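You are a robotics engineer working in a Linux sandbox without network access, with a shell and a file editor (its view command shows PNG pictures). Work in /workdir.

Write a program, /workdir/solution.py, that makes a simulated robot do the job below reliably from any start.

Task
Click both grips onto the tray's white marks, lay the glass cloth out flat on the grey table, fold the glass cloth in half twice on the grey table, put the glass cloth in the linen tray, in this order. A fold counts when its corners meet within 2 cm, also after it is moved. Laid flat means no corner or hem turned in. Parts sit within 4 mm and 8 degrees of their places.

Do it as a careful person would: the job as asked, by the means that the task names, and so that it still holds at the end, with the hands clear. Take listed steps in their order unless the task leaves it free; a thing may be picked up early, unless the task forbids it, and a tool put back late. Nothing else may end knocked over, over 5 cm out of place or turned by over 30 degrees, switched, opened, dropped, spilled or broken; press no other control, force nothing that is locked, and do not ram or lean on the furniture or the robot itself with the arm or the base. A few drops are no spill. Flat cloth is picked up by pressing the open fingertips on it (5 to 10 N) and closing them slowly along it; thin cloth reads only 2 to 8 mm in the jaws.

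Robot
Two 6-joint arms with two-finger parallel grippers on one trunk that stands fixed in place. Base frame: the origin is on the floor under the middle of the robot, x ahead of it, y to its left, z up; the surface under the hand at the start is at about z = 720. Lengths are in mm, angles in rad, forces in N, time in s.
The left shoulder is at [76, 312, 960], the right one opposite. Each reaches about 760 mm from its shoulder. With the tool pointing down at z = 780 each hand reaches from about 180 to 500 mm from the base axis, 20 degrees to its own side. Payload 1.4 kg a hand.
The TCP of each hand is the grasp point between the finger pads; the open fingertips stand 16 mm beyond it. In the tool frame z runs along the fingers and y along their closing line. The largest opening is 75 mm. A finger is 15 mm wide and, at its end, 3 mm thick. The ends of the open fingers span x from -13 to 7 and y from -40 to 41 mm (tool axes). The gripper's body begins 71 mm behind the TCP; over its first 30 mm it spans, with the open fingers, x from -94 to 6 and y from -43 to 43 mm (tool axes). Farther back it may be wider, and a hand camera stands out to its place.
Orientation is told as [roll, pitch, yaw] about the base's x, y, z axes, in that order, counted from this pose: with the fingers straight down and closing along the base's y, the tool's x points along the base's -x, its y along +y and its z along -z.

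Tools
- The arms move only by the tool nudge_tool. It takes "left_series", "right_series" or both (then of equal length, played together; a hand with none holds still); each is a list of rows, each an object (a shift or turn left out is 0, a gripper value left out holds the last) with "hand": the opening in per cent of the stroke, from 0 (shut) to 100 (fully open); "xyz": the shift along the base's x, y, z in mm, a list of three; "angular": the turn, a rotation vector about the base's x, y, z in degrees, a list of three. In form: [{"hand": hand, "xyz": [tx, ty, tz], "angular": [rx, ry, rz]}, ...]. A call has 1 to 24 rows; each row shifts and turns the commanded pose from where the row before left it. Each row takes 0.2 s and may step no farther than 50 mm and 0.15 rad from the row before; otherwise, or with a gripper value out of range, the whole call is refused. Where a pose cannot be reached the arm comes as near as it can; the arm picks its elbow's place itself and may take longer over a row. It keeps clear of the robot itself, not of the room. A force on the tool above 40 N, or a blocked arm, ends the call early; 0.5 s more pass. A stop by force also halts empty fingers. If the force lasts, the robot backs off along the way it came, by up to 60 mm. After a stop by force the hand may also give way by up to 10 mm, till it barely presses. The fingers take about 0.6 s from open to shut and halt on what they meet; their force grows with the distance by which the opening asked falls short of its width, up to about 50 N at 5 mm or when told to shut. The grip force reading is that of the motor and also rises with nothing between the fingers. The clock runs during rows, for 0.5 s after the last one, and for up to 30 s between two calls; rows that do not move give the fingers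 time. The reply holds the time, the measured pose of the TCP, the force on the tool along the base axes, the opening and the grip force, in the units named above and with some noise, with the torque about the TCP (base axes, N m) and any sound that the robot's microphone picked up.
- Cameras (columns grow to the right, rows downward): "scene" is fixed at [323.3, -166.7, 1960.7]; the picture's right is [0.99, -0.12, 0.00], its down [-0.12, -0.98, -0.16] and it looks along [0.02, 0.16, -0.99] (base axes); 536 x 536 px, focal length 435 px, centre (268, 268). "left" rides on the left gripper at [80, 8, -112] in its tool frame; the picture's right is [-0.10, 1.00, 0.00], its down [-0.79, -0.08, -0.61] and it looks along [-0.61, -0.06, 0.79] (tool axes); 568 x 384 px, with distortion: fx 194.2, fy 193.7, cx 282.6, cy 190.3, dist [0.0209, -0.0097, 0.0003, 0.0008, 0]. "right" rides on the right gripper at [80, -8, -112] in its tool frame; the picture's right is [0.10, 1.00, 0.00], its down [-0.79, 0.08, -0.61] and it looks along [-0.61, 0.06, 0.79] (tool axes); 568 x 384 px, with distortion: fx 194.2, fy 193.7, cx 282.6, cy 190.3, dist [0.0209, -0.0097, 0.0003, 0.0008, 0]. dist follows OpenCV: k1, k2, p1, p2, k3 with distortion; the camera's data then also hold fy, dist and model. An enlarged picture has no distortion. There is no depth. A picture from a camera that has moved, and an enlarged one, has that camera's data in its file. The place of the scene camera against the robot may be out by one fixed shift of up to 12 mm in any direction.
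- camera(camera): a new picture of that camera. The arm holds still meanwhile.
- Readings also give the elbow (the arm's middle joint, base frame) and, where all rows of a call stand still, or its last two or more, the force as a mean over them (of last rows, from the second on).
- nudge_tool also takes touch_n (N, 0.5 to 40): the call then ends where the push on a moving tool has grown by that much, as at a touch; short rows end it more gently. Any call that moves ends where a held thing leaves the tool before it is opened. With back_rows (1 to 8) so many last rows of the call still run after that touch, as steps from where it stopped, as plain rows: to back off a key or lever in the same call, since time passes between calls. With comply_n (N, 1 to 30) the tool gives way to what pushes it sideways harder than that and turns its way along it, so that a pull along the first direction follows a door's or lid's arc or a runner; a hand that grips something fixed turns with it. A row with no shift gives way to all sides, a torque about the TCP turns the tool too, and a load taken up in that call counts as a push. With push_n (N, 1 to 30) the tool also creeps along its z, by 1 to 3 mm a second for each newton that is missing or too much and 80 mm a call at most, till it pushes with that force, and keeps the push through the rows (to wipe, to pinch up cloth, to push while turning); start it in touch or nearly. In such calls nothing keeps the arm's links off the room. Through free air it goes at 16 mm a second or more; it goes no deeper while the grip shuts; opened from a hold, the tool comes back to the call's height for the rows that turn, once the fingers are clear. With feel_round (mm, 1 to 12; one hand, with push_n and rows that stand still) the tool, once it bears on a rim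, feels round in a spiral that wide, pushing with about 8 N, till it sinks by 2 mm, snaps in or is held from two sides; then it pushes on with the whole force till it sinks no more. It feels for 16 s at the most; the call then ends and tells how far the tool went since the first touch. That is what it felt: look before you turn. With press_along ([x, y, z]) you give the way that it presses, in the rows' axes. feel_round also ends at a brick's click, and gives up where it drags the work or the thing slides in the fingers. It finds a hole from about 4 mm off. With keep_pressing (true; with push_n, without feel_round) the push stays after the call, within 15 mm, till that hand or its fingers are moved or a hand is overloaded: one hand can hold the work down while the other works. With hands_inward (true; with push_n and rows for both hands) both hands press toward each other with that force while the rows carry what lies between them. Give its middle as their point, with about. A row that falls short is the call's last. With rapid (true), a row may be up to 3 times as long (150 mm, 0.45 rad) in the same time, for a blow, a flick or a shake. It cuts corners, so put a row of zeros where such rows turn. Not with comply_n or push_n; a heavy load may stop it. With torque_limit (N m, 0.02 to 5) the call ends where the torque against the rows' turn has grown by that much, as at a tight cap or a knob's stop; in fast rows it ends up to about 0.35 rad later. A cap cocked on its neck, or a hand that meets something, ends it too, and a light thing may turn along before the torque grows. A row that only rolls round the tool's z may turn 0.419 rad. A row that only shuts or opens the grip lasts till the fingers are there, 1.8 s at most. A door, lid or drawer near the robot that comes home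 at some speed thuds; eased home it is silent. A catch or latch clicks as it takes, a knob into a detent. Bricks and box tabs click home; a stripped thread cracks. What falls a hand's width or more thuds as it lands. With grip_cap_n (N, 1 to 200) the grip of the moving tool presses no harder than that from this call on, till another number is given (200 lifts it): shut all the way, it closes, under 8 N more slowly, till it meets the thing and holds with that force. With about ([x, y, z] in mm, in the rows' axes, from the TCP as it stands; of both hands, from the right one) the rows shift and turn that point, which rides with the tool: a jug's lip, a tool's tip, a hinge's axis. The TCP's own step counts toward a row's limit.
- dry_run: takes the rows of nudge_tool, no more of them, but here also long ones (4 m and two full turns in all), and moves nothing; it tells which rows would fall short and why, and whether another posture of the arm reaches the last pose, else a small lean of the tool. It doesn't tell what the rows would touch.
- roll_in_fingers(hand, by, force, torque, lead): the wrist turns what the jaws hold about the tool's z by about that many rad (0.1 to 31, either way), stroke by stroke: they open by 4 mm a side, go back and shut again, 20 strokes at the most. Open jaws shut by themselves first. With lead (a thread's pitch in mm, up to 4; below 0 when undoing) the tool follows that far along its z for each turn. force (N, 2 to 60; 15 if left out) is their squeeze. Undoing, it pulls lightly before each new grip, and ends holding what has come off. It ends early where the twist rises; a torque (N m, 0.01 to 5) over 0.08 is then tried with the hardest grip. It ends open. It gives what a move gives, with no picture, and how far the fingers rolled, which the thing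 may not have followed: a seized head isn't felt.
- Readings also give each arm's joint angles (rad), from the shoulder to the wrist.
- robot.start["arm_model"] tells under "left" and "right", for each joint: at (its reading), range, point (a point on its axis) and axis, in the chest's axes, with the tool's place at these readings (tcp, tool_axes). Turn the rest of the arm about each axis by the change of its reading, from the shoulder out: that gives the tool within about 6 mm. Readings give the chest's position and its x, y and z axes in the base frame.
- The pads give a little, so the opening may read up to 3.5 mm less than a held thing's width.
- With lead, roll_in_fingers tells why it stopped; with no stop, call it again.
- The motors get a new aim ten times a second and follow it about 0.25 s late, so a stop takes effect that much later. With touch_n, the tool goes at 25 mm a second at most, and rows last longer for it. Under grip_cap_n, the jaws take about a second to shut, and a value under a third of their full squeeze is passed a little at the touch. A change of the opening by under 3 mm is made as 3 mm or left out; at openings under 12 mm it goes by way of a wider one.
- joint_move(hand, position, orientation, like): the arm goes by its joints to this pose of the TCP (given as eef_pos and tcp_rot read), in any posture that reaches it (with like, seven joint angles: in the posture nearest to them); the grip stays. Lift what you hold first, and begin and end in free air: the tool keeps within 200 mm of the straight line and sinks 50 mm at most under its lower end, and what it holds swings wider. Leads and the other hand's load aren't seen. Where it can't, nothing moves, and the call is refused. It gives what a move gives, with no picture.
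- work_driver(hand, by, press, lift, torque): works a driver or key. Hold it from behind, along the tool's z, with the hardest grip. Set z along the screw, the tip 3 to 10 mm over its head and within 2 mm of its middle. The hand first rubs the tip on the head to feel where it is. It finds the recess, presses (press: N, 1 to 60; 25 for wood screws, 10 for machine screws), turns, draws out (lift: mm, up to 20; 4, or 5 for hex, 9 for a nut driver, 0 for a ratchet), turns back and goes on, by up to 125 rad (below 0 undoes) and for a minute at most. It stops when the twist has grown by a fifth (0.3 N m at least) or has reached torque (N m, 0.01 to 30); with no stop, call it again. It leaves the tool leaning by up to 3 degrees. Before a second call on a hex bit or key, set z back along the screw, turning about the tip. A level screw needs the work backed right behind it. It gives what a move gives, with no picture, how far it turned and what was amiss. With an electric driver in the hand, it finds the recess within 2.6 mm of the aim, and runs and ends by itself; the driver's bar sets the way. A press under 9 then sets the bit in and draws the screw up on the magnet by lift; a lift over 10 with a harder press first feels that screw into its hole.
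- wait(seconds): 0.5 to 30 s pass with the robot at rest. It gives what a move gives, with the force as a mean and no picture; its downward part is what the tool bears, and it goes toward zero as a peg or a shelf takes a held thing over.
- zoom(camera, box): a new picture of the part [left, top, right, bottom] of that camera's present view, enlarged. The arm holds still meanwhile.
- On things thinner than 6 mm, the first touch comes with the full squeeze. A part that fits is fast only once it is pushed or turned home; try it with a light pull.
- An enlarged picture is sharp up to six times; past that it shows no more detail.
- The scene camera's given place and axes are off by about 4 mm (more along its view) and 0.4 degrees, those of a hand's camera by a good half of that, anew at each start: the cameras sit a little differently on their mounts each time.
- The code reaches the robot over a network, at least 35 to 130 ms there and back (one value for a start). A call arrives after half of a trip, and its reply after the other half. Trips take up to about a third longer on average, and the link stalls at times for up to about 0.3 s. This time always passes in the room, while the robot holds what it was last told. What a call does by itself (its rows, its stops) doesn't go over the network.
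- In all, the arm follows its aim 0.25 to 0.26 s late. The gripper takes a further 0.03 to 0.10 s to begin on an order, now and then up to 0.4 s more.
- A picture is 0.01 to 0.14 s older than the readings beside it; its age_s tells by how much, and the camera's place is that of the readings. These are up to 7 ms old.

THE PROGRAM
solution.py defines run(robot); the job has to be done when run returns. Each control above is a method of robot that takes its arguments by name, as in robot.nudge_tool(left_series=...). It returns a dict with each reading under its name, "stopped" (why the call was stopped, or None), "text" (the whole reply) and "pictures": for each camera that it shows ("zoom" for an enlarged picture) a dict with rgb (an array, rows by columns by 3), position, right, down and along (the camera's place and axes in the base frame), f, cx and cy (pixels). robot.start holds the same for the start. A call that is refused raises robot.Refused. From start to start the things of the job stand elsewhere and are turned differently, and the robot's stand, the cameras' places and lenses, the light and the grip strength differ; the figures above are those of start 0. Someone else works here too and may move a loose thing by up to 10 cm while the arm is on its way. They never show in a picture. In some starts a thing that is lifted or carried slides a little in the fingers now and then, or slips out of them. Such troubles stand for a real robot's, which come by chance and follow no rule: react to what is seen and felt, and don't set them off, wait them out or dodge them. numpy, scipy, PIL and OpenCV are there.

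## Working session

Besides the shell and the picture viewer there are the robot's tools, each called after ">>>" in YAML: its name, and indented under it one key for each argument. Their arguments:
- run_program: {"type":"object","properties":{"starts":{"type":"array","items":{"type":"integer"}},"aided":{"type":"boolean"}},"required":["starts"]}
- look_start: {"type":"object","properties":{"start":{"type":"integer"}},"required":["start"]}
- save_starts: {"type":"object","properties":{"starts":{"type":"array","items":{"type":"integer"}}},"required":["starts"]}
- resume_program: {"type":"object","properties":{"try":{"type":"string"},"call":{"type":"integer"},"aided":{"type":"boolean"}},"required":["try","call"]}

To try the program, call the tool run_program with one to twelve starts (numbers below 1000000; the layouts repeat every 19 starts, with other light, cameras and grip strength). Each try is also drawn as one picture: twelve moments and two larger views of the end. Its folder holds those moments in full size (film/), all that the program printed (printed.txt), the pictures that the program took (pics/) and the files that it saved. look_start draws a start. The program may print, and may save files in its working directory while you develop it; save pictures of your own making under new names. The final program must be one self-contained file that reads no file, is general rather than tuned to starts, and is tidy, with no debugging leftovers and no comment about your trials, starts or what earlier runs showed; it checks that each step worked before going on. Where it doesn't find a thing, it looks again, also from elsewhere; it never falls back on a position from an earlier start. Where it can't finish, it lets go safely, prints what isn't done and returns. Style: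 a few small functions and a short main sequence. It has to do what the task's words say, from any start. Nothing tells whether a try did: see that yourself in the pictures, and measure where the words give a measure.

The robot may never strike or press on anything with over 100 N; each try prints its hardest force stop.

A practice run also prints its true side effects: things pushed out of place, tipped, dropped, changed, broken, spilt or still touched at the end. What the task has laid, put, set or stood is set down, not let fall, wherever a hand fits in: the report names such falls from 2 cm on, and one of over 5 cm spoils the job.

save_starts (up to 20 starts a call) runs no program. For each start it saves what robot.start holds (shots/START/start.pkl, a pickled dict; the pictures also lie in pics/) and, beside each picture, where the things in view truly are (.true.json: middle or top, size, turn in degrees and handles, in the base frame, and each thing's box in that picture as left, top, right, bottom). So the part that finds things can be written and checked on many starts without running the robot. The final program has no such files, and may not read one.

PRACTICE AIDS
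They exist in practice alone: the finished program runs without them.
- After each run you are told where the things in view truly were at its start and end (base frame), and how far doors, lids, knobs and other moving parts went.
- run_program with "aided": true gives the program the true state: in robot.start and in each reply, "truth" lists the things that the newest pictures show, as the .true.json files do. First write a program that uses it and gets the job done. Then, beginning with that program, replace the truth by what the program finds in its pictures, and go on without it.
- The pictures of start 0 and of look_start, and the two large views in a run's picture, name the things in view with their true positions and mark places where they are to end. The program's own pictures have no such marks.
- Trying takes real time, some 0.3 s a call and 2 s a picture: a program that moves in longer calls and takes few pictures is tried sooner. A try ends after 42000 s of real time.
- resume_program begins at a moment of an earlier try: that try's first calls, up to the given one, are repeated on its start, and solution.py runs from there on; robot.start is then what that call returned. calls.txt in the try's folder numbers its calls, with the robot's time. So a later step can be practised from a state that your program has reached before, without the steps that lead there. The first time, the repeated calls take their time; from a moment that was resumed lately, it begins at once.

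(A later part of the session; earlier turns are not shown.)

```bash
cd /workdir && cat src/5_cloth.py src/6_main.py
```

```text
# ---------------------------------------------------------------- taking hold of the cloth

TOUCH = TABLE + TIP  # the TCP's height when the fingertips stand on the table
PINCH = 42.0  # the opening with which the pinch of a hem begins
INSET = (25.5, 7.5)  # from a corner to its pinch: along the long edge, and inward
NEAR_EDGE = 285.0  # where the spread cloth is to begin, clear of the trunk


def sight_tray(rig, tray):
    """Learn both arms' errors from the tray, in postures like those for the cloth."""
    for hand in HANDS:
        for across, z, degrees, lean in ((-190, 880, 40, 25), (-170, 830, 15, 30)):
            place = tray.point(-110, across, z)
            rig.travel({hand: holding(rig, hand, np.r_[max(place[0], 335), place[1:]], facing(degrees, lean))})
            rig.sight_fingers(hand)
            rig.locate(hand, tray.outline, yellowness)
        park(rig, [hand])


def leaning(rig, hand, place, degrees, leans=(20, 27, 34, 41, 47, 10, 0, -10)):
    """The tool at a place with the first lean that reaches it."""
    for lean in leans:
        pose = Pose(place, facing(degrees, lean))
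        if rig.reaches(hand, pose) and rig.reaches(hand, pose, 12 * UP) and rig.reaches(hand, raised(pose, 90)):
            return pose
    raise Trouble("a place on the cloth is out of reach")


def tilted(rot, way, degrees):
    """A tool's orientation with the wrist tipped along a level way."""
    return turn(np.radians(degrees) * np.cross(UP, way)) @ rot


def holding(rig, hand, place, rot, way=heading(180)):
    """The pose at a place, tilted along a way or leant as little as the reach needs."""
    for tilt, lean in sorted(product(range(-42, 46, 7), range(-25, 46, 5)), key=lambda change: 2 * change[0] ** 2 + change[1] ** 2):
        pose = Pose(place, tilted(rot, way, tilt) @ turn([0.0, -np.radians(lean), 0.0]))
        if rig.reaches(hand, pose):
            if tilt or lean: print("      holding", hand, place, tilt, lean)  # DEV
            return pose
    raise Trouble("a place for the cloth is out of reach")


def through(*stages):
    return {h: [stage[h] for stage in stages] for h in stages[0]}


def approach(rig, cloth, goals, opening):
    """Come over a cloth that lies level, and match the hands' pictures to it."""
    rig.jaws(list(goals), opening)
    rig.travel({h: holding(rig, h, goal.pos + 120 * UP, goal.rot) for h, goal in goals.items()})
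    for hand in goals:
        rig.locate(hand, cloth.outline, greenness)
    rig.move({h: raised(goal, 50) for h, goal in goals.items()})
    for hand in goals:
        rig.locate(hand, cloth.outline, greenness)


def bear_down(rig, goals, force):
    """Press the open fingertips down till they have found the table's height and slope; gives the poses in which they rest."""
    rig.settle({h: raised(goal, 8) for h, goal in goals.items()})
    rig.move({h: raised(goal, 1) for h, goal in goals.items()}, step=8)
    for _ in range(4):
        with suppress(Trouble):
            rig.press(goals, force)
        misses = [rig.rests_at(h, goal) for h, goal in goals.items()]
        print("      felt", [(round(m[0], 1), round(np.degrees(m[1]), 2)) for m in misses], [rig.now[h + "_contact_force"][2] for h in goals], [rig.pose(h).pos - goal.pos for h, goal in goals.items()])  # DEV
        goals = {h: Pose(at(rig.pose(h).pos, goal.pos[2]), goal.rot) for h, goal in goals.items()}
        if all(abs(slope) < 0.008 and abs(height) < 2 for height, slope in misses):
            break
    return goals


def pinch(rig, goals, force=10, gather=32):
    """Press the open fingertips on the cloth, gather a pleat, take it with the weight off and lift it a little; gives the poses of the pinch."""
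    goals = bear_down(rig, goals, 12)
    peek(rig, goals, "pressed")  # DEV
    narrow = max(max(rig.width(h) for h in goals) - gather, 13)
    for _ in range(6):
        with suppress(Trouble):  # a call may end as the cloth shifts under the fingers
            rig.press(goals, force)
            rig.jaws(list(goals), *np.arange(max(rig.width(h) for h in goals) - 7, narrow + 3, -7), narrow)
            break
    peek(rig, goals, "gathered")  # DEV
    with suppress(Trouble):
        rig.move({h: raised(goal, 1.5) for h, goal in goals.items()}, step=8)
    for _ in range(3):
        with suppress(Trouble):
            rig.jaws(list(goals), 0)
            break
    print("      shut", [rig.pose(h).pos - goal.pos for h, goal in goals.items()])  # DEV
    with suppress(Trouble):
        rig.move({h: raised(goal, 22) for h, goal in goals.items()}, step=15)
    peek(rig, goals, f"pinched {[rig.width(h) for h in goals]}")  # DEV
    return goals


def check_hold(rig, hands, layers=1):
    if min(rig.width(h) for h in hands) < 1.8 * layers - 0.9:
        raise Trouble("the fingers do not hold the cloth")


def smooth_out(rig, goals, outward):
    """Set pinched hems down, and open the fingers on them so that the outer ones iron the pleats flat."""
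    rig.settle({h: raised(goal, 8) for h, goal in goals.items()}, within=2, tries=2)
    rig.move({h: raised(goal, 1) for h, goal in goals.items()}, step=8)
    rig.press(goals, 5)
    openings = np.linspace(14, PINCH, 4)
    paths = {h: [Pose(goal.pos + opening / 2 * outward[h], goal.rot) for opening in openings] for h, goal in goals.items()}
    rig.move(paths, load=5 * UP, openings=openings)
    peek(rig, goals, "opened")  # DEV
    rig.move({h: [raised(rig.pose(h), height) for height in (0, 45)] for h in goals}, step=12)


# ---------------------------------------------------------------- spreading

def outward_of(corner):
    return side_of(corner.hand) * heading(corner.inward + 90)


def corner_pose(rig, hand, corner, inset=INSET):
    return leaning(rig, hand, at(corner.place - inset[0] * outward_of(corner) + inset[1] * heading(corner.inward), TOUCH), corner.inward)


def close_look(rig, hand, corner, within):
    """Find a corner again in the hand's picture."""
    view = rig.glance(hand)
    seen = find_corners(view, corner.place, within + 45, corner.inward + np.arange(-15, 16, 3), step=0.5 if within < 30 else 1.0, by_stripe=0)
    print("   near", hand, [(round(float(k.score), 2), (k.place - corner.place)[:2].round(1).tolist(), int(k.inward), k.hand, k.hemmed) for k in seen]); save("close", view.image)  # DEV
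    seen = [other for other in seen if other[3:] == corner[3:] and norm(other.place - corner.place) < within]
    if not seen:
        raise Trouble("the corner is no longer there")
    return seen[0]


def take_corner(rig, hand, corner):
    """Pinch up the hem next to a corner, with the outer finger just on its edge."""
    rig.jaws([hand], 62)
    rig.travel({hand: raised(corner_pose(rig, hand, corner), 90)})
    for _ in range(3):
        rig.jaws([hand], 62)
        rig.move({hand: raised(corner_pose(rig, hand, corner), 55)})
        corner = close_look(rig, hand, corner, 45)
        rig.settle({hand: raised(corner_pose(rig, hand, corner), 8)}, within=1.5)
        corner = close_look(rig, hand, corner, 15)
        rig.jaws([hand], PINCH)
        goals = pinch(rig, {hand: corner_pose(rig, hand, corner)})
        if 1.2 < rig.width(hand) < 3.3:
            return goals[hand]
        smooth_out(rig, goals, {hand: outward_of(corner)})
    raise Trouble("a corner would not be pinched")


def draw_out(rig, hand, corner, target):
    """Slide a corner to another place under the open fingertips, and turn it square to the robot."""
    rig.jaws([hand], 24)
    rig.travel({hand: raised(corner_pose(rig, hand, corner), 90)})
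    rig.move({hand: raised(corner_pose(rig, hand, corner), 55)})
    bear_down(rig, {hand: corner_pose(rig, hand, close_look(rig, hand, corner, 45), (23, 13))}, 8)
    rig.move({hand: leaning(rig, hand, at(target, TOUCH), 0)}, step=12, load=7 * UP)
    peek(rig, [hand], "slid")  # DEV
    rig.move({hand: [raised(rig.pose(hand), height) for height in (0, 45)]}, step=12)
    park(rig, [hand])


def tighten(rig, stage, span, most):
    """Draw the hands apart till the cloth holds them back; gives the span that keeps it just taut."""
    for span in np.arange(span + 12, most, 12):
        rig.move(stage(span), step=10)
        reached = (rig.pose("left").pos - rig.pose("right").pos)[1]
        if span - reached > 14:
            break
    print("   span", span, round(reached, 1))  # DEV
    return reached + 5


def hang_and_lay(rig, corners, middle):
    """Lift the cloth by two corners till it hangs free, and draw it down over the table."""
    first = take_corner(rig, "right", corners["right"])
    rig.move({"right": Pose(first.pos - 20 * outward_of(corners["right"]) + 15 * UP, first.rot)}, step=15)
    take_corner(rig, "left", corners["left"])

    def both(x, height, lean, span):
        return {h: Pose(np.array([x, middle + side_of(h) * span / 2, TOUCH + height]), facing(0, lean)) for h in HANDS}

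    def furthest(xs, height, lean):
        return next(x for x in xs if all(rig.reaches(h, pose) for h, pose in both(x, height, lean, span).items()))

    span = LONG - 2 * INSET[0] - PINCH - 20
    far, end = furthest(range(720, 400, -10), SHORT, 82) - 8, furthest(range(int(NEAR_EDGE), 400, 5), 0, 0) + INSET[1]
    rig.move(through(both(430, 170, 45, span - 15), both(540, SHORT, 68, span), both(far, SHORT, 82, span)), step=25)
    span = tighten(rig, lambda span: both(far, SHORT, 82, span), span, LONG - 20)
    peek(rig, [], f"hang {far} {end}")  # DEV
    rig.move(through(both(far, SHORT - 35, 80, span), both(end + 90, 90, 30, span), both(end + 5, 30, 3, span), both(end, 18, 0, span)), step=20)
    smooth_out(rig, both(end + 2, 0, 0, span), {h: side_of(h) * heading(90) for h in HANDS})
    park(rig)


def spread_further(rig, cloth, middle):
    """Take one step toward a flat cloth."""
    corners = corner_pair(cloth.corners(), 0)
    if not corners:
        raise Trouble("no two corners lie open")
    left = corners["left"]
    if norm(left.place - corners["right"].place) < 300:
        target = left.place + 130 * heading(left.inward + 135)
        draw_out(rig, "right", left, (max(target[0], 350), target[1]))
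    else:
        hang_and_lay(rig, corners, middle)


# ---------------------------------------------------------------- folding

def stripe_border(view, place, line, reach=20):
    """The point near a place where, going along a bearing, the green gives way to a stripe."""
    points = grid(at(place, CLOTH_LEVEL - 1), (reach, 6), line, 0.25)
    green = (view.sample(points, greenness) > 0).mean(1) > 0.5
    ends = np.nonzero(green[:-1] & ~green[1:])[0]
    if not len(ends):
        raise Trouble("a stripe is not in sight")
    return points[ends[0], 24]


def lopsidedness(rig, hand, line):
    """How much more cloth lies beyond a pinch of the middle line than before it."""
    view, place = rig.glance(hand), rig.pose(hand).pos
    far, near = (stripe_border(view, place + 55 * heading(way), way, 35) for way in (line, line + 180))
    print("      lopsided", hand, round((far - place) @ heading(line), 1), round((near - place) @ heading(line), 1))  # DEV
    return (far + near - 2 * place) @ heading(line) - STRIPE


def first_fold(rig, cloth, flat, middle):
    """Lift the long middle line till both halves hang together, and draw them down away from the robot."""
    ends = {h: flat[h].mean(0) for h in HANDS}
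    line = bearing(ends["left"] - ends["right"]) - 90
    goals = {h: leaning(rig, h, at(ends[h] - 14 * side_of(h) * heading(line + 90), TOUCH), line - 90 * side_of(h), (10, 0, 20)) for h in HANDS}
    approach(rig, cloth, goals, 48)
    rig.settle({h: raised(goal, 9) for h, goal in goals.items()})
    goals = pinch(rig, {h: Pose(at(stripe_border(rig.glance(h), goal.pos, line), TOUCH), goal.rot) for h, goal in goals.items()})
    check_hold(rig, HANDS)
    with suppress(Trouble): print("   LOPSIDED", [round(lopsidedness(rig, h, line), 1) for h in HANDS])  # DEV
    span, end = norm(goals["left"].pos - goals["right"].pos) + 4, 500

    def both(x, height):
        places = {h: np.array([x, middle + side_of(h) * span / 2, TOUCH + height]) for h in HANDS}
        return {h: holding(rig, h, places[h], facing(-90 * side_of(h), 10)) for h in HANDS}

    rig.move(through(both(460, 185), both(end - 230, 175)), step=20)
    peek(rig, [], "hang")  # DEV
    rig.move(through(both(end - 195, 135), both(end - 145, 122), both(end - 90, 75), both(end - 16, 20), both(end, 9)), step=15)
    rig.move(through(*(both(end + opening / 2, 8) for opening in (16, 32, 48))), openings=(16, 32, 48))
    rig.move(through(both(end + 24, 9), both(end + 22, 55)), step=15)
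    park(rig)


def strip_end(rig, guess, degrees):
    """The middle of the folded cloth's end that lies near a place, looking along the cloth toward it."""
    points = grid(at(guess, CLOTH_LEVEL), (50, 110), degrees)
    green = rig.look(guess, 120).sample(points, greenness) > 0
    across = green[:10].mean(0) > 0.8
    if across.sum() < 40:
        raise Trouble("the cloth's end is not in sight")
    last = len(green) - 1 - green[::-1, across].argmax(0)
    print("      end", last[::14] - 50)  # DEV
    return points[int(np.median(last)), 110]


def second_fold(rig, cloth):
    """Sweep up both layers of the strip's right end and roll it over onto the left one, till the fold lies at the middle."""
    centre, size, line = cloth.box()
    line = wrap(line - 90, 180)
    way, across, half = heading(line + 90), heading(line), size[0] / 2
    start = at(centre - half * way, TOUCH)

    def over(forward, height, tilt=0.0):
        return {"right": holding(rig, "right", start + forward * way + height * UP, tilted(facing(line, 15), -way, tilt), -way)}

    def stripe_at(forward):
        return (stripe_border(rig.glance("right"), start + forward * way, line, 35) - rig.pose("right").pos) @ across

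    approach(rig, cloth, over(19, 1, 2.4), 52)
    rig.settle(over(19, 9, 2.4))
    stripe = stripe_at(25) + rig.pose("right").pos @ across
    stripe -= pinch(rig, over(19, 1, 2.4))["right"].pos @ across
    check_hold(rig, ["right"], layers=2)
    far = strip_end(rig, centre + half * way, line + 90)
    rig.move(through(over(70, 70), over(160, 140), over(half, 175)), step=20)
    start = at(far - 2 * half * way, TOUCH)
    rig.move(over(2 * half - 150, 125), step=15)
    forward = 2 * half - 66
    for _ in range(5):
        aside = stripe_at(2 * half - 20) - stripe
        start = start + ((rig.pose("right").pos - start) @ across + aside) * across
        rig.move(over(forward, 60), step=15)
        excess = (far - strip_end(rig, far - half * way, line - 90)) @ way - half + 3
        print("   at", round(forward - 2 * half), "excess", round(excess, 1), "aside", round(aside, 1), "stripe", round(stripe, 1))  # DEV
        if excess < 2.5:
            break
        forward += np.clip(1.5 * excess, 7, 30)
    start = start + (stripe_at(2 * half - 20) - stripe) * across
    rig.move(over(forward + 6, 18), step=12)
    print("   aside", round(stripe_at(2 * half - 15) - stripe, 1))  # DEV
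    rig.jaws(["right"], 14, 30, 30)
    peek(rig, ["right"], "opened")  # DEV
    rig.move(through(over(forward + 41, 16), over(forward + 47, 35), over(forward + 47, 70)), step=10)
    park(rig, ["right"])


def uncurl(rig, cloth):
    """Pin the packet with one finger, stroke its curled corners down with the other, and bend them the other way."""
    centre, size, line = cloth.box()
    line = wrap(line - 90, 180)
    way = heading(line + 90)
    end = strip_end(rig, centre + size[0] / 2 * way, line + 90)
    pin = leaning(rig, "left", at(end - 75 * way - 55 * heading(line), TOUCH + 4), line, (15, 20, 27, 10))

    def opened(opening, lift=0.0):
        return {"left": Pose(pin.pos + opening / 2 * way + lift / 2 * UP, tilted(pin.rot, -way, np.degrees(lift / opening)))}

    def stroke(openings, force, lift=0.0):
        with suppress(Trouble):
            rig.move(through(*(opened(opening, lift * min(1, opening / 25 - 0.6)) for opening in openings)), load=force * UP, openings=openings)

    approach(rig, cloth, opened(26), 26)
    pin = Pose(bear_down(rig, opened(26), 8)["left"].pos - 13 * way, pin.rot)
    stroke(np.linspace(26, 62, 6), 6, lift=3.5)
    with suppress(Trouble):
        rig.press(opened(62), 11)
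    stroke((55, 48, 41, 34), 11)
    peek(rig, ["left"], "gathered")  # DEV
    stroke((42, 50, 58), 7)
    rig.move({"left": [raised(rig.pose("left"), height) for height in (0, 45)]}, step=12)
    peek(rig, ["left"], "up")  # DEV
    park(rig, ["left"])


# ---------------------------------------------------------------- putting it away

def stow(rig, cloth, tray):
    """Sweep up all four layers at their loose end, let them hang, and draw them down into the tray."""
    centre, size, line = cloth.box()
    line = wrap(line - 90, 180)
    way = heading(line + 90)
    end = strip_end(rig, centre + size[0] / 2 * way, line + 90)
    upright = leaning(rig, "left", at(end - 28 * way - 25 * heading(line), TOUCH + 2), line, (10, 0, 20))
    goals = {"left": Pose(upright.pos, tilted(upright.rot, way, 3.5))}
    rig.travel({"right": Pose(np.array([340.0, -335.0, 1020.0]), facing(0, 28))})
    approach(rig, cloth, goals, STROKE)
    start = pinch(rig, goals, force=13)["left"].pos
    check_hold(rig, ["left"], layers=3)

    def carried(place, degrees, tilt):
        ahead = heading(degrees + 90)
        return holding(rig, "left", place, tilted(turn(np.radians(degrees - line) * UP) @ upright.rot, ahead, tilt), ahead)

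    def over(along, height, tilt):
        return carried(tray.point(along, -20, FLOOR + TIP + height), tray.yaw + 90, tilt)

    rig.move({"left": [carried(start - 35 * way + 100 * UP, line, 5), carried(start - 100 * way + 265 * UP, line, 25),
                       carried(at((start + tray.point(60, 0, 0)) / 2, TOUCH + 285), 45, 25), over(60, 275, 25), over(125, 255, 25)]}, step=20)
    peek(rig, ["left"], "hang")  # DEV
    rig.move({"left": [over(120, 200, 20), over(82, 170, 15), over(-55, 55, -5), over(-60, 36, -15)]}, step=15)
    peek(rig, ["left"], "low")  # DEV
    rig.move({"left": [over(-60 - opening / 2, 36, -15) for opening in (20, 40, 60)]}, openings=(20, 40, 60))
    rig.move({"left": [over(-90, 37, -15), over(-90, 90, -5)]}, step=15)
    park(rig)


# ---------------------------------------------------------------- the job

def fold_and_stow(rig):
    """Look at the cloth and take the step that its shape calls for, till it lies folded in the tray."""
    sight_tray(rig, find_tray(rig))
    folds = 0
    for _ in range(9):
        try:
            tray, cloth = find_tray(rig), Cloth(rig)
            dump(rig)  # DEV
            centre, size, line = cloth.box()
            middle = min(-60, tray.right_edge() - 300)
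            print("   box", centre, np.array(size), round(line, 1), "folds", folds)  # DEV
            if folds >= 2 and np.abs(np.array(size) - (250, 152)).max() < 30:
                if tray.level_under(centre) == FLOOR:
                    return
                if folds == 2:
                    folds = 3
                    print("STEP uncurl")  # DEV
                    uncurl(rig, cloth)
                    continue
                print("STEP stow")  # DEV
                stow(rig, cloth, tray)
            elif folds and np.abs(np.array(size) - (494, 155)).max() < 30:
                folds = 2
                print("STEP fold2")  # DEV
                second_fold(rig, cloth)
            elif flat := cloth.flat_corners():
                folds = 1
                print("STEP fold1")  # DEV
                first_fold(rig, cloth, flat, middle)
            else:
                if folds: raise SystemError  # DEV
                folds = 0
                print("STEP spread")  # DEV
                spread_further(rig, cloth, middle)
        except Trouble as trouble:
            print(f"Looking again: {trouble}.")
            if "no two corners" in str(trouble): break  # DEV
            let_go(rig, HANDS)
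        except SystemError: break  # DEV
    raise Trouble("the cloth is not folded in the tray")


def run(robot):
    rig = Rig(robot)
    try:
        park(rig)
        fit_grips(rig)
        fold_and_stow(rig)
    except Trouble as trouble:
        builtins.print("FAILED", trouble)  # DEV
        let_go(rig, HANDS)
```

```bash
cd /workdir && cat src/4_see.py && cat dev/c1.py && cat x4.py s.sh sl.sh b.sh
```

```text
# ---------------------------------------------------------------- seeing the cloth

CLOTH_LEVEL = TABLE + 2
LONG, SHORT = 492.0, 338.0
STRIPE, PERIOD = 14.0, 84.5  # white stripes run along the long side, the first one on its very edge

Corner = namedtuple("Corner", "score place inward hand hemmed")
Corner.__doc__ = "A corner that lies open. Looking inward along its short edge, it is on the side of that hand."


def side_of(hand):
    return 1 if hand == "left" else -1


def box_means(image, step):
    """A function that gives, for each cell, the mean over a box at given distances (mm) from it."""
    pad = int(100 / step)
    sums = cv2.integral(np.pad(image.astype(np.float32), pad, mode="edge"))

    def mean(rows, cols):
        (top, bottom), (left, right) = (sorted(round(mm / step) + pad for mm in span) for span in (rows, cols))
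        part = lambda row, col: sums[row:row + image.shape[0], col:col + image.shape[1]]
        return (part(bottom, right) - part(top, right) - part(bottom, left) + part(top, left)) / ((bottom - top) * (right - left))

    return mean


def find_corners(view, centre, half, bearings, step=2.0, by_stripe=0.5):
    """Corners of the cloth: a square green patch with bare table beyond it, told apart by the nearest stripe."""
    found = []
    for inward in bearings:
        points = grid(at(centre, CLOTH_LEVEL), half, inward, step)
        green, light = box_means(view.sample(points, greenness) > 0, step), box_means(view.sample(points, lightness) + 1, step)
        for hand in HANDS:
            way = -side_of(hand) * np.array([1, 1])
            square = (green((0, 12), way * (0, 44)) + green((0, 16), way * (0, 10)) - 1 - green((-10, 0), way * (0, 44))
                      - 2 * green((-26, -10), way * (-10, 44)) - green((-10, 16), way * (-10, 0)))
            bare = np.maximum(light((-26, -18), way * (2, 42)), light((-12, -2), way * (-12, -4)))
            hem = light((-10, -4), way * (2, 42)) / bare - 1
            stripe = green((20, 58), way * (2, 30)) - green((72, 82), way * (2, 30))
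            for hemmed, score in ((True, square - 5 * np.maximum(0.09 - hem, 0)), (False, square - by_stripe * (1 - stripe) - 5 * np.maximum(hem - 0.05, 0))):
                for cell in np.argwhere((score > 0.6) & (score == ndimage.maximum_filter(score, 9))):
                    place = points[tuple(cell)] - step / 2 * (heading(inward) + heading(inward + 90)) - hemmed * STRIPE * heading(inward)
                    found.append(Corner(score[tuple(cell)], place, wrap(inward), hand, hemmed))
    best = []
    for corner in sorted(found, key=lambda corner: -corner.score):
        if all(norm(corner.place - other.place) > 30 for other in best):
            best.append(corner)
    return best


class Cloth:
    """The cloth as the scene camera shows it."""

    def __init__(self, rig, centre=(480, -20), half=(330, 540)):
        points = grid(at(centre, CLOTH_LEVEL), half, step=3)
        green = rig.look(centre, max(half)).sample(points, greenness) > 0
        green = biggest(ndimage.binary_dilation(ndimage.binary_opening(green), iterations=4)) & green
        if green.sum() < 500:
            raise Trouble("the cloth is not in sight")
        low, high = points[green].min(0), points[green].max(0)
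        self.middle, self.half = (low + high) / 2, (high - low)[:2] / 2 + 45
        self.view = rig.look(self.middle, self.half.max())
        self.points = grid(self.middle, self.half)
        self.green = self.view.sample(self.points, greenness)
        self.mask = self.silhouette()
        save("cloth", (self.view.sample(self.points) * np.where(self.mask & ~ndimage.binary_erosion(self.mask), 0, 1)[..., None])[::-1, ::-1]); true_corners(rig)  # DEV

    def silhouette(self):
        """Green, and what is next to it and lighter than the table."""
        green = biggest(ndimage.binary_dilation(self.green > 0, iterations=10)) & (self.green > 0)
        gap, colours = ndimage.distance_transform_edt(~green), self.view.sample(self.points)
        light = lightness(colours)
        table = (gap > 22) & (np.ptp(colours, axis=2) < 0.15 * light) & (light > 0.6 * np.median(light[gap > 22]))
        ground = ndimage.gaussian_filter(light * table, 20) / (ndimage.gaussian_filter(table * 1.0, 20) + 1e-6)
        mask = ndimage.binary_closing(green | (gap < 18) & (light > 1.07 * ground), iterations=3)
        return biggest(ndimage.binary_opening(ndimage.binary_fill_holes(mask), iterations=2))

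    def outline(self, view):
        """The borders of the green, for a cloth that lies level."""
        places, normals = borders(self.green)
        points = self.points[0, 0] + np.c_[places[:, ::-1], np.zeros(len(places))]
        return points, np.c_[normals[:, 0], -normals[:, 1], np.zeros(len(places))]

    def corners(self):
        found = find_corners(self.view, self.middle, norm(self.half), range(0, 360, 6))
        print("   corners", [(round(float(k.score), 2), k.place[:2].astype(int).tolist(), int(k.inward), k.hand, k.hemmed) for k in found])  # DEV
        return found

    def flat_corners(self):
        """The near and the far corner on each hand's side, if the cloth lies flat and square to the robot."""
        corners = self.corners()
        near, far = corner_pair(corners, 0), corner_pair(corners, 180)
        if near and far:
            ring = np.array([near["left"].place, near["right"].place, far["left"].place, far["right"].place])
            sides, diagonals = norm(ring - np.roll(ring, -1, 0), axis=1), norm(ring[:2] - ring[2:], axis=1)
            area = (self.green > 0).sum() / (LONG * (SHORT - 4 * STRIPE))
            print("   flat?", sides, diagonals, round(area, 3))  # DEV
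            if np.abs(sides - [LONG, SHORT] * 2).max() < 22 and np.ptp(diagonals) < 35 and area > 0.93:
                return {"left": ring[[0, 3]], "right": ring[[1, 2]]}

    def middle_line(self, near, far):
        """The ends of the line that halves the stripes, judged where these lie smoothest."""
        points = grid((near + far) / 2, (SHORT / 2, LONG / 2 + 25), bearing(far - near))
        green = ndimage.binary_opening(self.view.sample(points, greenness) > 0, iterations=2)
        first, last = green.argmax(1), green.shape[1] - 1 - green[:, ::-1].argmax(1)
        rows = np.nonzero(green.sum(1) > 0.9 * LONG)[0]
        lengths = (last - first)[rows]
        fit = np.polyfit(rows, (first + last)[rows] / 2, 1, w=1 / (1 + ((np.percentile(lengths, 80) - lengths) / 4) ** 2))
        print("   lengths", lengths[::25], "middles", ((first + last)[rows] / 2 - np.polyval(fit, rows))[::25], np.polyval(fit, [0, SHORT]) - (green.shape[1] - 1) / 2)  # DEV
        across = heading(bearing(far - near) + 90)
        return [end + (np.polyval(fit, row) - (green.shape[1] - 1) / 2) * across for end, row in ((near, 0), (far, SHORT))]

    def box(self):
        """The middle, the sides (long one first) and the bearing of the smallest rectangle round the green."""
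        centre, size, angle = cv2.minAreaRect(self.points[ndimage.binary_opening(self.green > 0, iterations=2)][:, :2].astype(np.float32))
        return at(centre, CLOTH_LEVEL), sorted(size)[::-1], wrap(angle + 90 * (size[0] < size[1]), 180)


def corner_pair(corners, degrees):
    """The corners of a long edge for both hands, where the cloth lies beyond that edge toward a bearing."""
    turned = [corner for corner in corners if abs(wrap(corner.inward - degrees)) < 50]
    for first in turned:
        for second in turned:
            apart = (first.place - second.place) @ heading(degrees + 90) * side_of(first.hand)
            if first.score > 0.8 and first.hand != second.hand and first.hemmed == second.hemmed and apart > 150:
                return {first.hand: first, second.hand: second}
BOX[:] = [190, 90, 380, 230]
def swing_round(rig, cloth, tray):
    """Draw the packet's closed end round under the fingertips, till it points at the tray."""
    centre, size, line = cloth.box()
    start = at(centre + 75 * heading(wrap(line - 90, 180) - 90), TOUCH + 4)
    hub = at((410, tray.right_edge() - 380), TOUCH + 4)
    poses = [holding(rig, "right", start, facing(-55))]
    poses += [holding(rig, "right", hub + 120 * heading(angle), facing(angle + 35)) for angle in range(-90, 91, 18)]
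    approach(rig, cloth, {"right": poses[0]}, 16)
    rig.settle({"right": raised(poses[0], 8)}, within=2, tries=2)
    rig.move({"right": raised(poses[0], 1)}, step=8)
    rig.press({"right": poses[0]}, 6)
    rig.move({"right": poses[1:]}, step=20, load=6 * UP)
    print("   lag", rig.pose("right").pos - poses[-1].pos, np.degrees(turn_between(poses[-1].rot, rig.pose("right").rot)))
    peek(rig, ["right"], "turned")
    rig.move({"right": [raised(rig.pose("right"), height) for height in (0, 45)]}, step=12)
    park(rig, ["right"])

def haul(rig, opening=42, inset=14, height=45, far=100, back=0):
    tray, cloth = find_tray(rig), Cloth(rig)
    centre, size, line = cloth.box()
    line = wrap(line - 90, 180)
    print("   packet", centre, size, line, tray.local(centre))
    way = heading(line + 90)
    end = strip_end(rig, centre + size[0] / 2 * way, line + 90)
    upright = leaning(rig, "left", at(end - inset * way, TOUCH + 2), line, (10, 0, 20, 27, 34))
    goals = {"left": Pose(upright.pos, tilted(upright.rot, way, np.degrees(4 / opening)))}
    approach(rig, cloth, goals, opening)
    start = pinch(rig, goals, force=13, gather=60)["left"].pos
    a, c = tray.local(start)
    def over(along, across, z, share=1.0):
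        return holding(rig, "left", tray.point(along, across, z + TIP), facing(line + share * (tray.yaw - line), 10))
    rig.move({"left": [over(a, c + 10, RIM + height, 0.1), over(0, -60, RIM + height, 0.7), over(0, far, RIM + height)]}, step=12)
    peek(rig, [], "in")
    rig.move({"left": [over(0, far + 10, RIM + 8), over(0, far + 10 - back, RIM + 4)]}, step=12)
    peek(rig, [], "low")
    rig.jaws(["left"], 14, 24, 24)
    peek(rig, ["left"], "open")
    rig.move({"left": over(0, far + 10 - back, RIM + 70)}, step=12)
    park(rig)

def both(rig, **k):
    swing_round(rig, Cloth(rig), find_tray(rig))
    dump(rig)
    haul2(rig, **k)

def haul2(rig, tilt=45, opening=36, push=12, height=30, far=108):
    tray, cloth = find_tray(rig), Cloth(rig)
    centre, size, line = cloth.box()
    line = wrap(line - 90, 180)
    print("   packet", centre, size, line, tray.local(centre))
    way = heading(line + 90)
    end = strip_end(rig, centre + size[0] / 2 * way, line + 90)
    def wedge(place, degrees, tilt, opening):
        ahead = heading(degrees + 90)
        rot = tilted(facing(degrees, 0), ahead, tilt)
        return {"left": Pose(place - TIP * rot[:, 2] - (opening / 2 + 3) * rot[:, 1], rot)}
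    def scoop(inside, opening, z=0):
        return wedge(at(end - inside * way, TABLE + z), line, tilt, opening)
    print("   reach", rig.reaches("left", scoop(0, opening)["left"]), scoop(0, opening)["left"].rot[:, 1])
    approach(rig, cloth, scoop(-12, opening), opening)
    rig.settle(scoop(-12, opening, 6))
    rig.press(scoop(-12, opening), 3)
    extra = 0
    for _ in range(4):
        rig.move(scoop(push + extra, opening), step=8, load=2 * UP + 2 * way)
        miss = (rig.pose("left").pos - scoop(push, opening)["left"].pos) @ way
        print("   short", round(miss, 1), rig.pose("left").pos - scoop(push, opening)["left"].pos)
        if miss < 3: break
        extra += miss
    peek(rig, ["left"], "under")
    openings = np.linspace(opening, 6, 5)[1:]
    with suppress(Trouble):
        rig.move(through(*(scoop(push + extra, o) for o in openings)), load=2 * UP + 2 * way, openings=openings)
    rig.jaws(["left"], 0)
    peek(rig, ["left"], "shut")
    rig.move(scoop(-10, 5, 20), step=12)
    peek(rig, ["left"], f"pinched {[rig.width('left')]}")
    check_hold(rig, ["left"])
    a, c = tray.local(end)
    def over(along, across, z, share=1.0, t=tilt):
        return wedge(tray.point(along, across, z), line + share * (tray.yaw - line), t, 5)
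    rig.move(through(over(a, c + 30, RIM + height, 0.1), over(0, -125, RIM + height, 0.6)), step=12)
    rig.move(over(0, 0, RIM + height, t=42), step=12)
    rig.move(over(0, far, RIM + height, t=25), step=12)
    peek(rig, [], "in")
    rig.move(through(over(0, far - 8, RIM + 15, t=25), over(0, 112, RIM - 8, t=5)), step=12)
    rig.jaws(["left"], 14, 18, 18)
    peek(rig, ["left"], "open")
    rig.move(over(0, 116, RIM + 70, t=5), step=12)
    park(rig)

def haul3(rig, opening=72, inset=68, height=42, far=62):
    tray, cloth = find_tray(rig), Cloth(rig)
    centre, size, line = cloth.box()
    line = wrap(line - 90, 180)
    way = heading(line + 90)
    end = strip_end(rig, centre + size[0] / 2 * way, line + 90)
    goals = {"left": leaning(rig, "left", at(end - inset * way, TOUCH + 4), line, (10, 0, 20, 27, 34, 41))}
    print("   packet", centre, size, line, tray.local(centre), np.degrees(np.arccos(-goals["left"].rot[2, 2])))
    approach(rig, cloth, goals, opening)
    start = pinch(rig, goals, force=13, gather=70)["left"].pos
    a, c = tray.local(start)
    def over(along, across, z, share=1.0):
        return {"left": holding(rig, "left", tray.point(along, across, z + TIP), facing(line + share * (tray.yaw - line), 10))}
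    rig.move(through(over(a, c + 30, TABLE + 30, 0.1), over(0, -215, RIM + height, 0.8), over(0, -125, RIM + height)), step=12)
    peek(rig, [], "rim")
    rig.move(over(0, -30, RIM + height), step=12)
    peek(rig, [], "mid")
    rig.move(through(over(0, far - 30, RIM + height), over(0, far, RIM + height - 15)), step=12)
    peek(rig, [], "in")
    rig.move(over(0, far, FLOOR + 22), step=12)
    peek(rig, ["left"], "low")
    openings = (20, 35, 50)
    rig.move(through(*(over(0, far + o / 2 - 5, FLOOR + 20) for o in openings)), openings=openings)
    peek(rig, ["left"], "open")
    rig.move(over(0, far + 20, RIM + 70), step=12)
    park(rig)
#!/usr/bin/env python3
# x4.py devfile TESTS RUN:n [RUN:n ...] : builds with these states (picked by time), prints the calls to resume at
import sys, re, subprocess
dev, tests, *specs = sys.argv[1:]
states = {}
for spec in specs:
    run, n = spec.split(":")
    lines = [l for l in open(f"runs/{run}/log.txt") if l.startswith("STATE")]
    line = lines[int(n) - 1 if int(n) > 0 else int(n)]
    t = float(line.split()[1]); state = eval(line[line.index("["):line.rindex("]") + 1])
    best = None
    for l in open(f"runs/{run}/calls.txt"):
        p = l.split()
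        try:
            if float(p[1]) <= t + 0.001 and p[3] == "nudge_tool": best = p
        except (ValueError, IndexError): pass
    states[t] = state
    print(run, "resume at", best[:4])
open("dev/_v.py", "w").write(open(f"dev/{dev}.py").read() + f"\nSTATES = {states}\nTESTS = {tests}\n" + '''
def run(robot):
    rig = Rig(robot)
    restore(rig, STATES[min(STATES, key=lambda t: abs(t - rig.now["t"]))])
    try:
        TESTS(rig)
    except (Trouble, IndexError, TypeError, StopIteration) as t:
        import traceback; print(traceback.format_exc()[-600:])
        builtins.print("FAILED", repr(t))
        let_go(rig, HANDS)
    print("   box", Cloth(rig).box()); dump(rig)
''')
print(subprocess.run(["./b.sh", "dev/_v.py"], capture_output=True, text=True).stdout.split("\n")[0])
#!/bin/bash
# s.sh [cols] [width]: short log and montage of the latest run
R=$(ls runs | sort | tail -1 | cut -c1-3); ./l.sh $R "felt\|  end \|note\|box\|shut"; python3 mont.py m.png ${1:-5} ${2:-320} $(ls runs/${R}_*/d*peek.png 2>/dev/null) $(ls runs/${R}_*/d*cloth.png | tail -1)
#!/bin/bash
# sl.sh RUN step starts...: the log of one step
R=$1; S=$2; shift; shift
for s in "$@"; do echo "== $s"; awk "/STEP $S/{f=1} f&&/STATE/{exit} f" runs/${R}_start$s/log.txt | grep -v "locate\|holding\|   tray\|lopsided\|corners\|felt\|shut\|  end \|${X:-XXX}" | sed 's/01,12,23,30,02,13://; s/TRUE cloth/T/; s/np.float64//g; s/  */ /g; s/array//g; s/ {}//' | cut -c1-190; done
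#!/bin/bash
./mk.sh src/1_core.py src/0_dev.py src/2_vision.py src/3_tray.py src/4_see.py src/5_cloth.py "$@"
```

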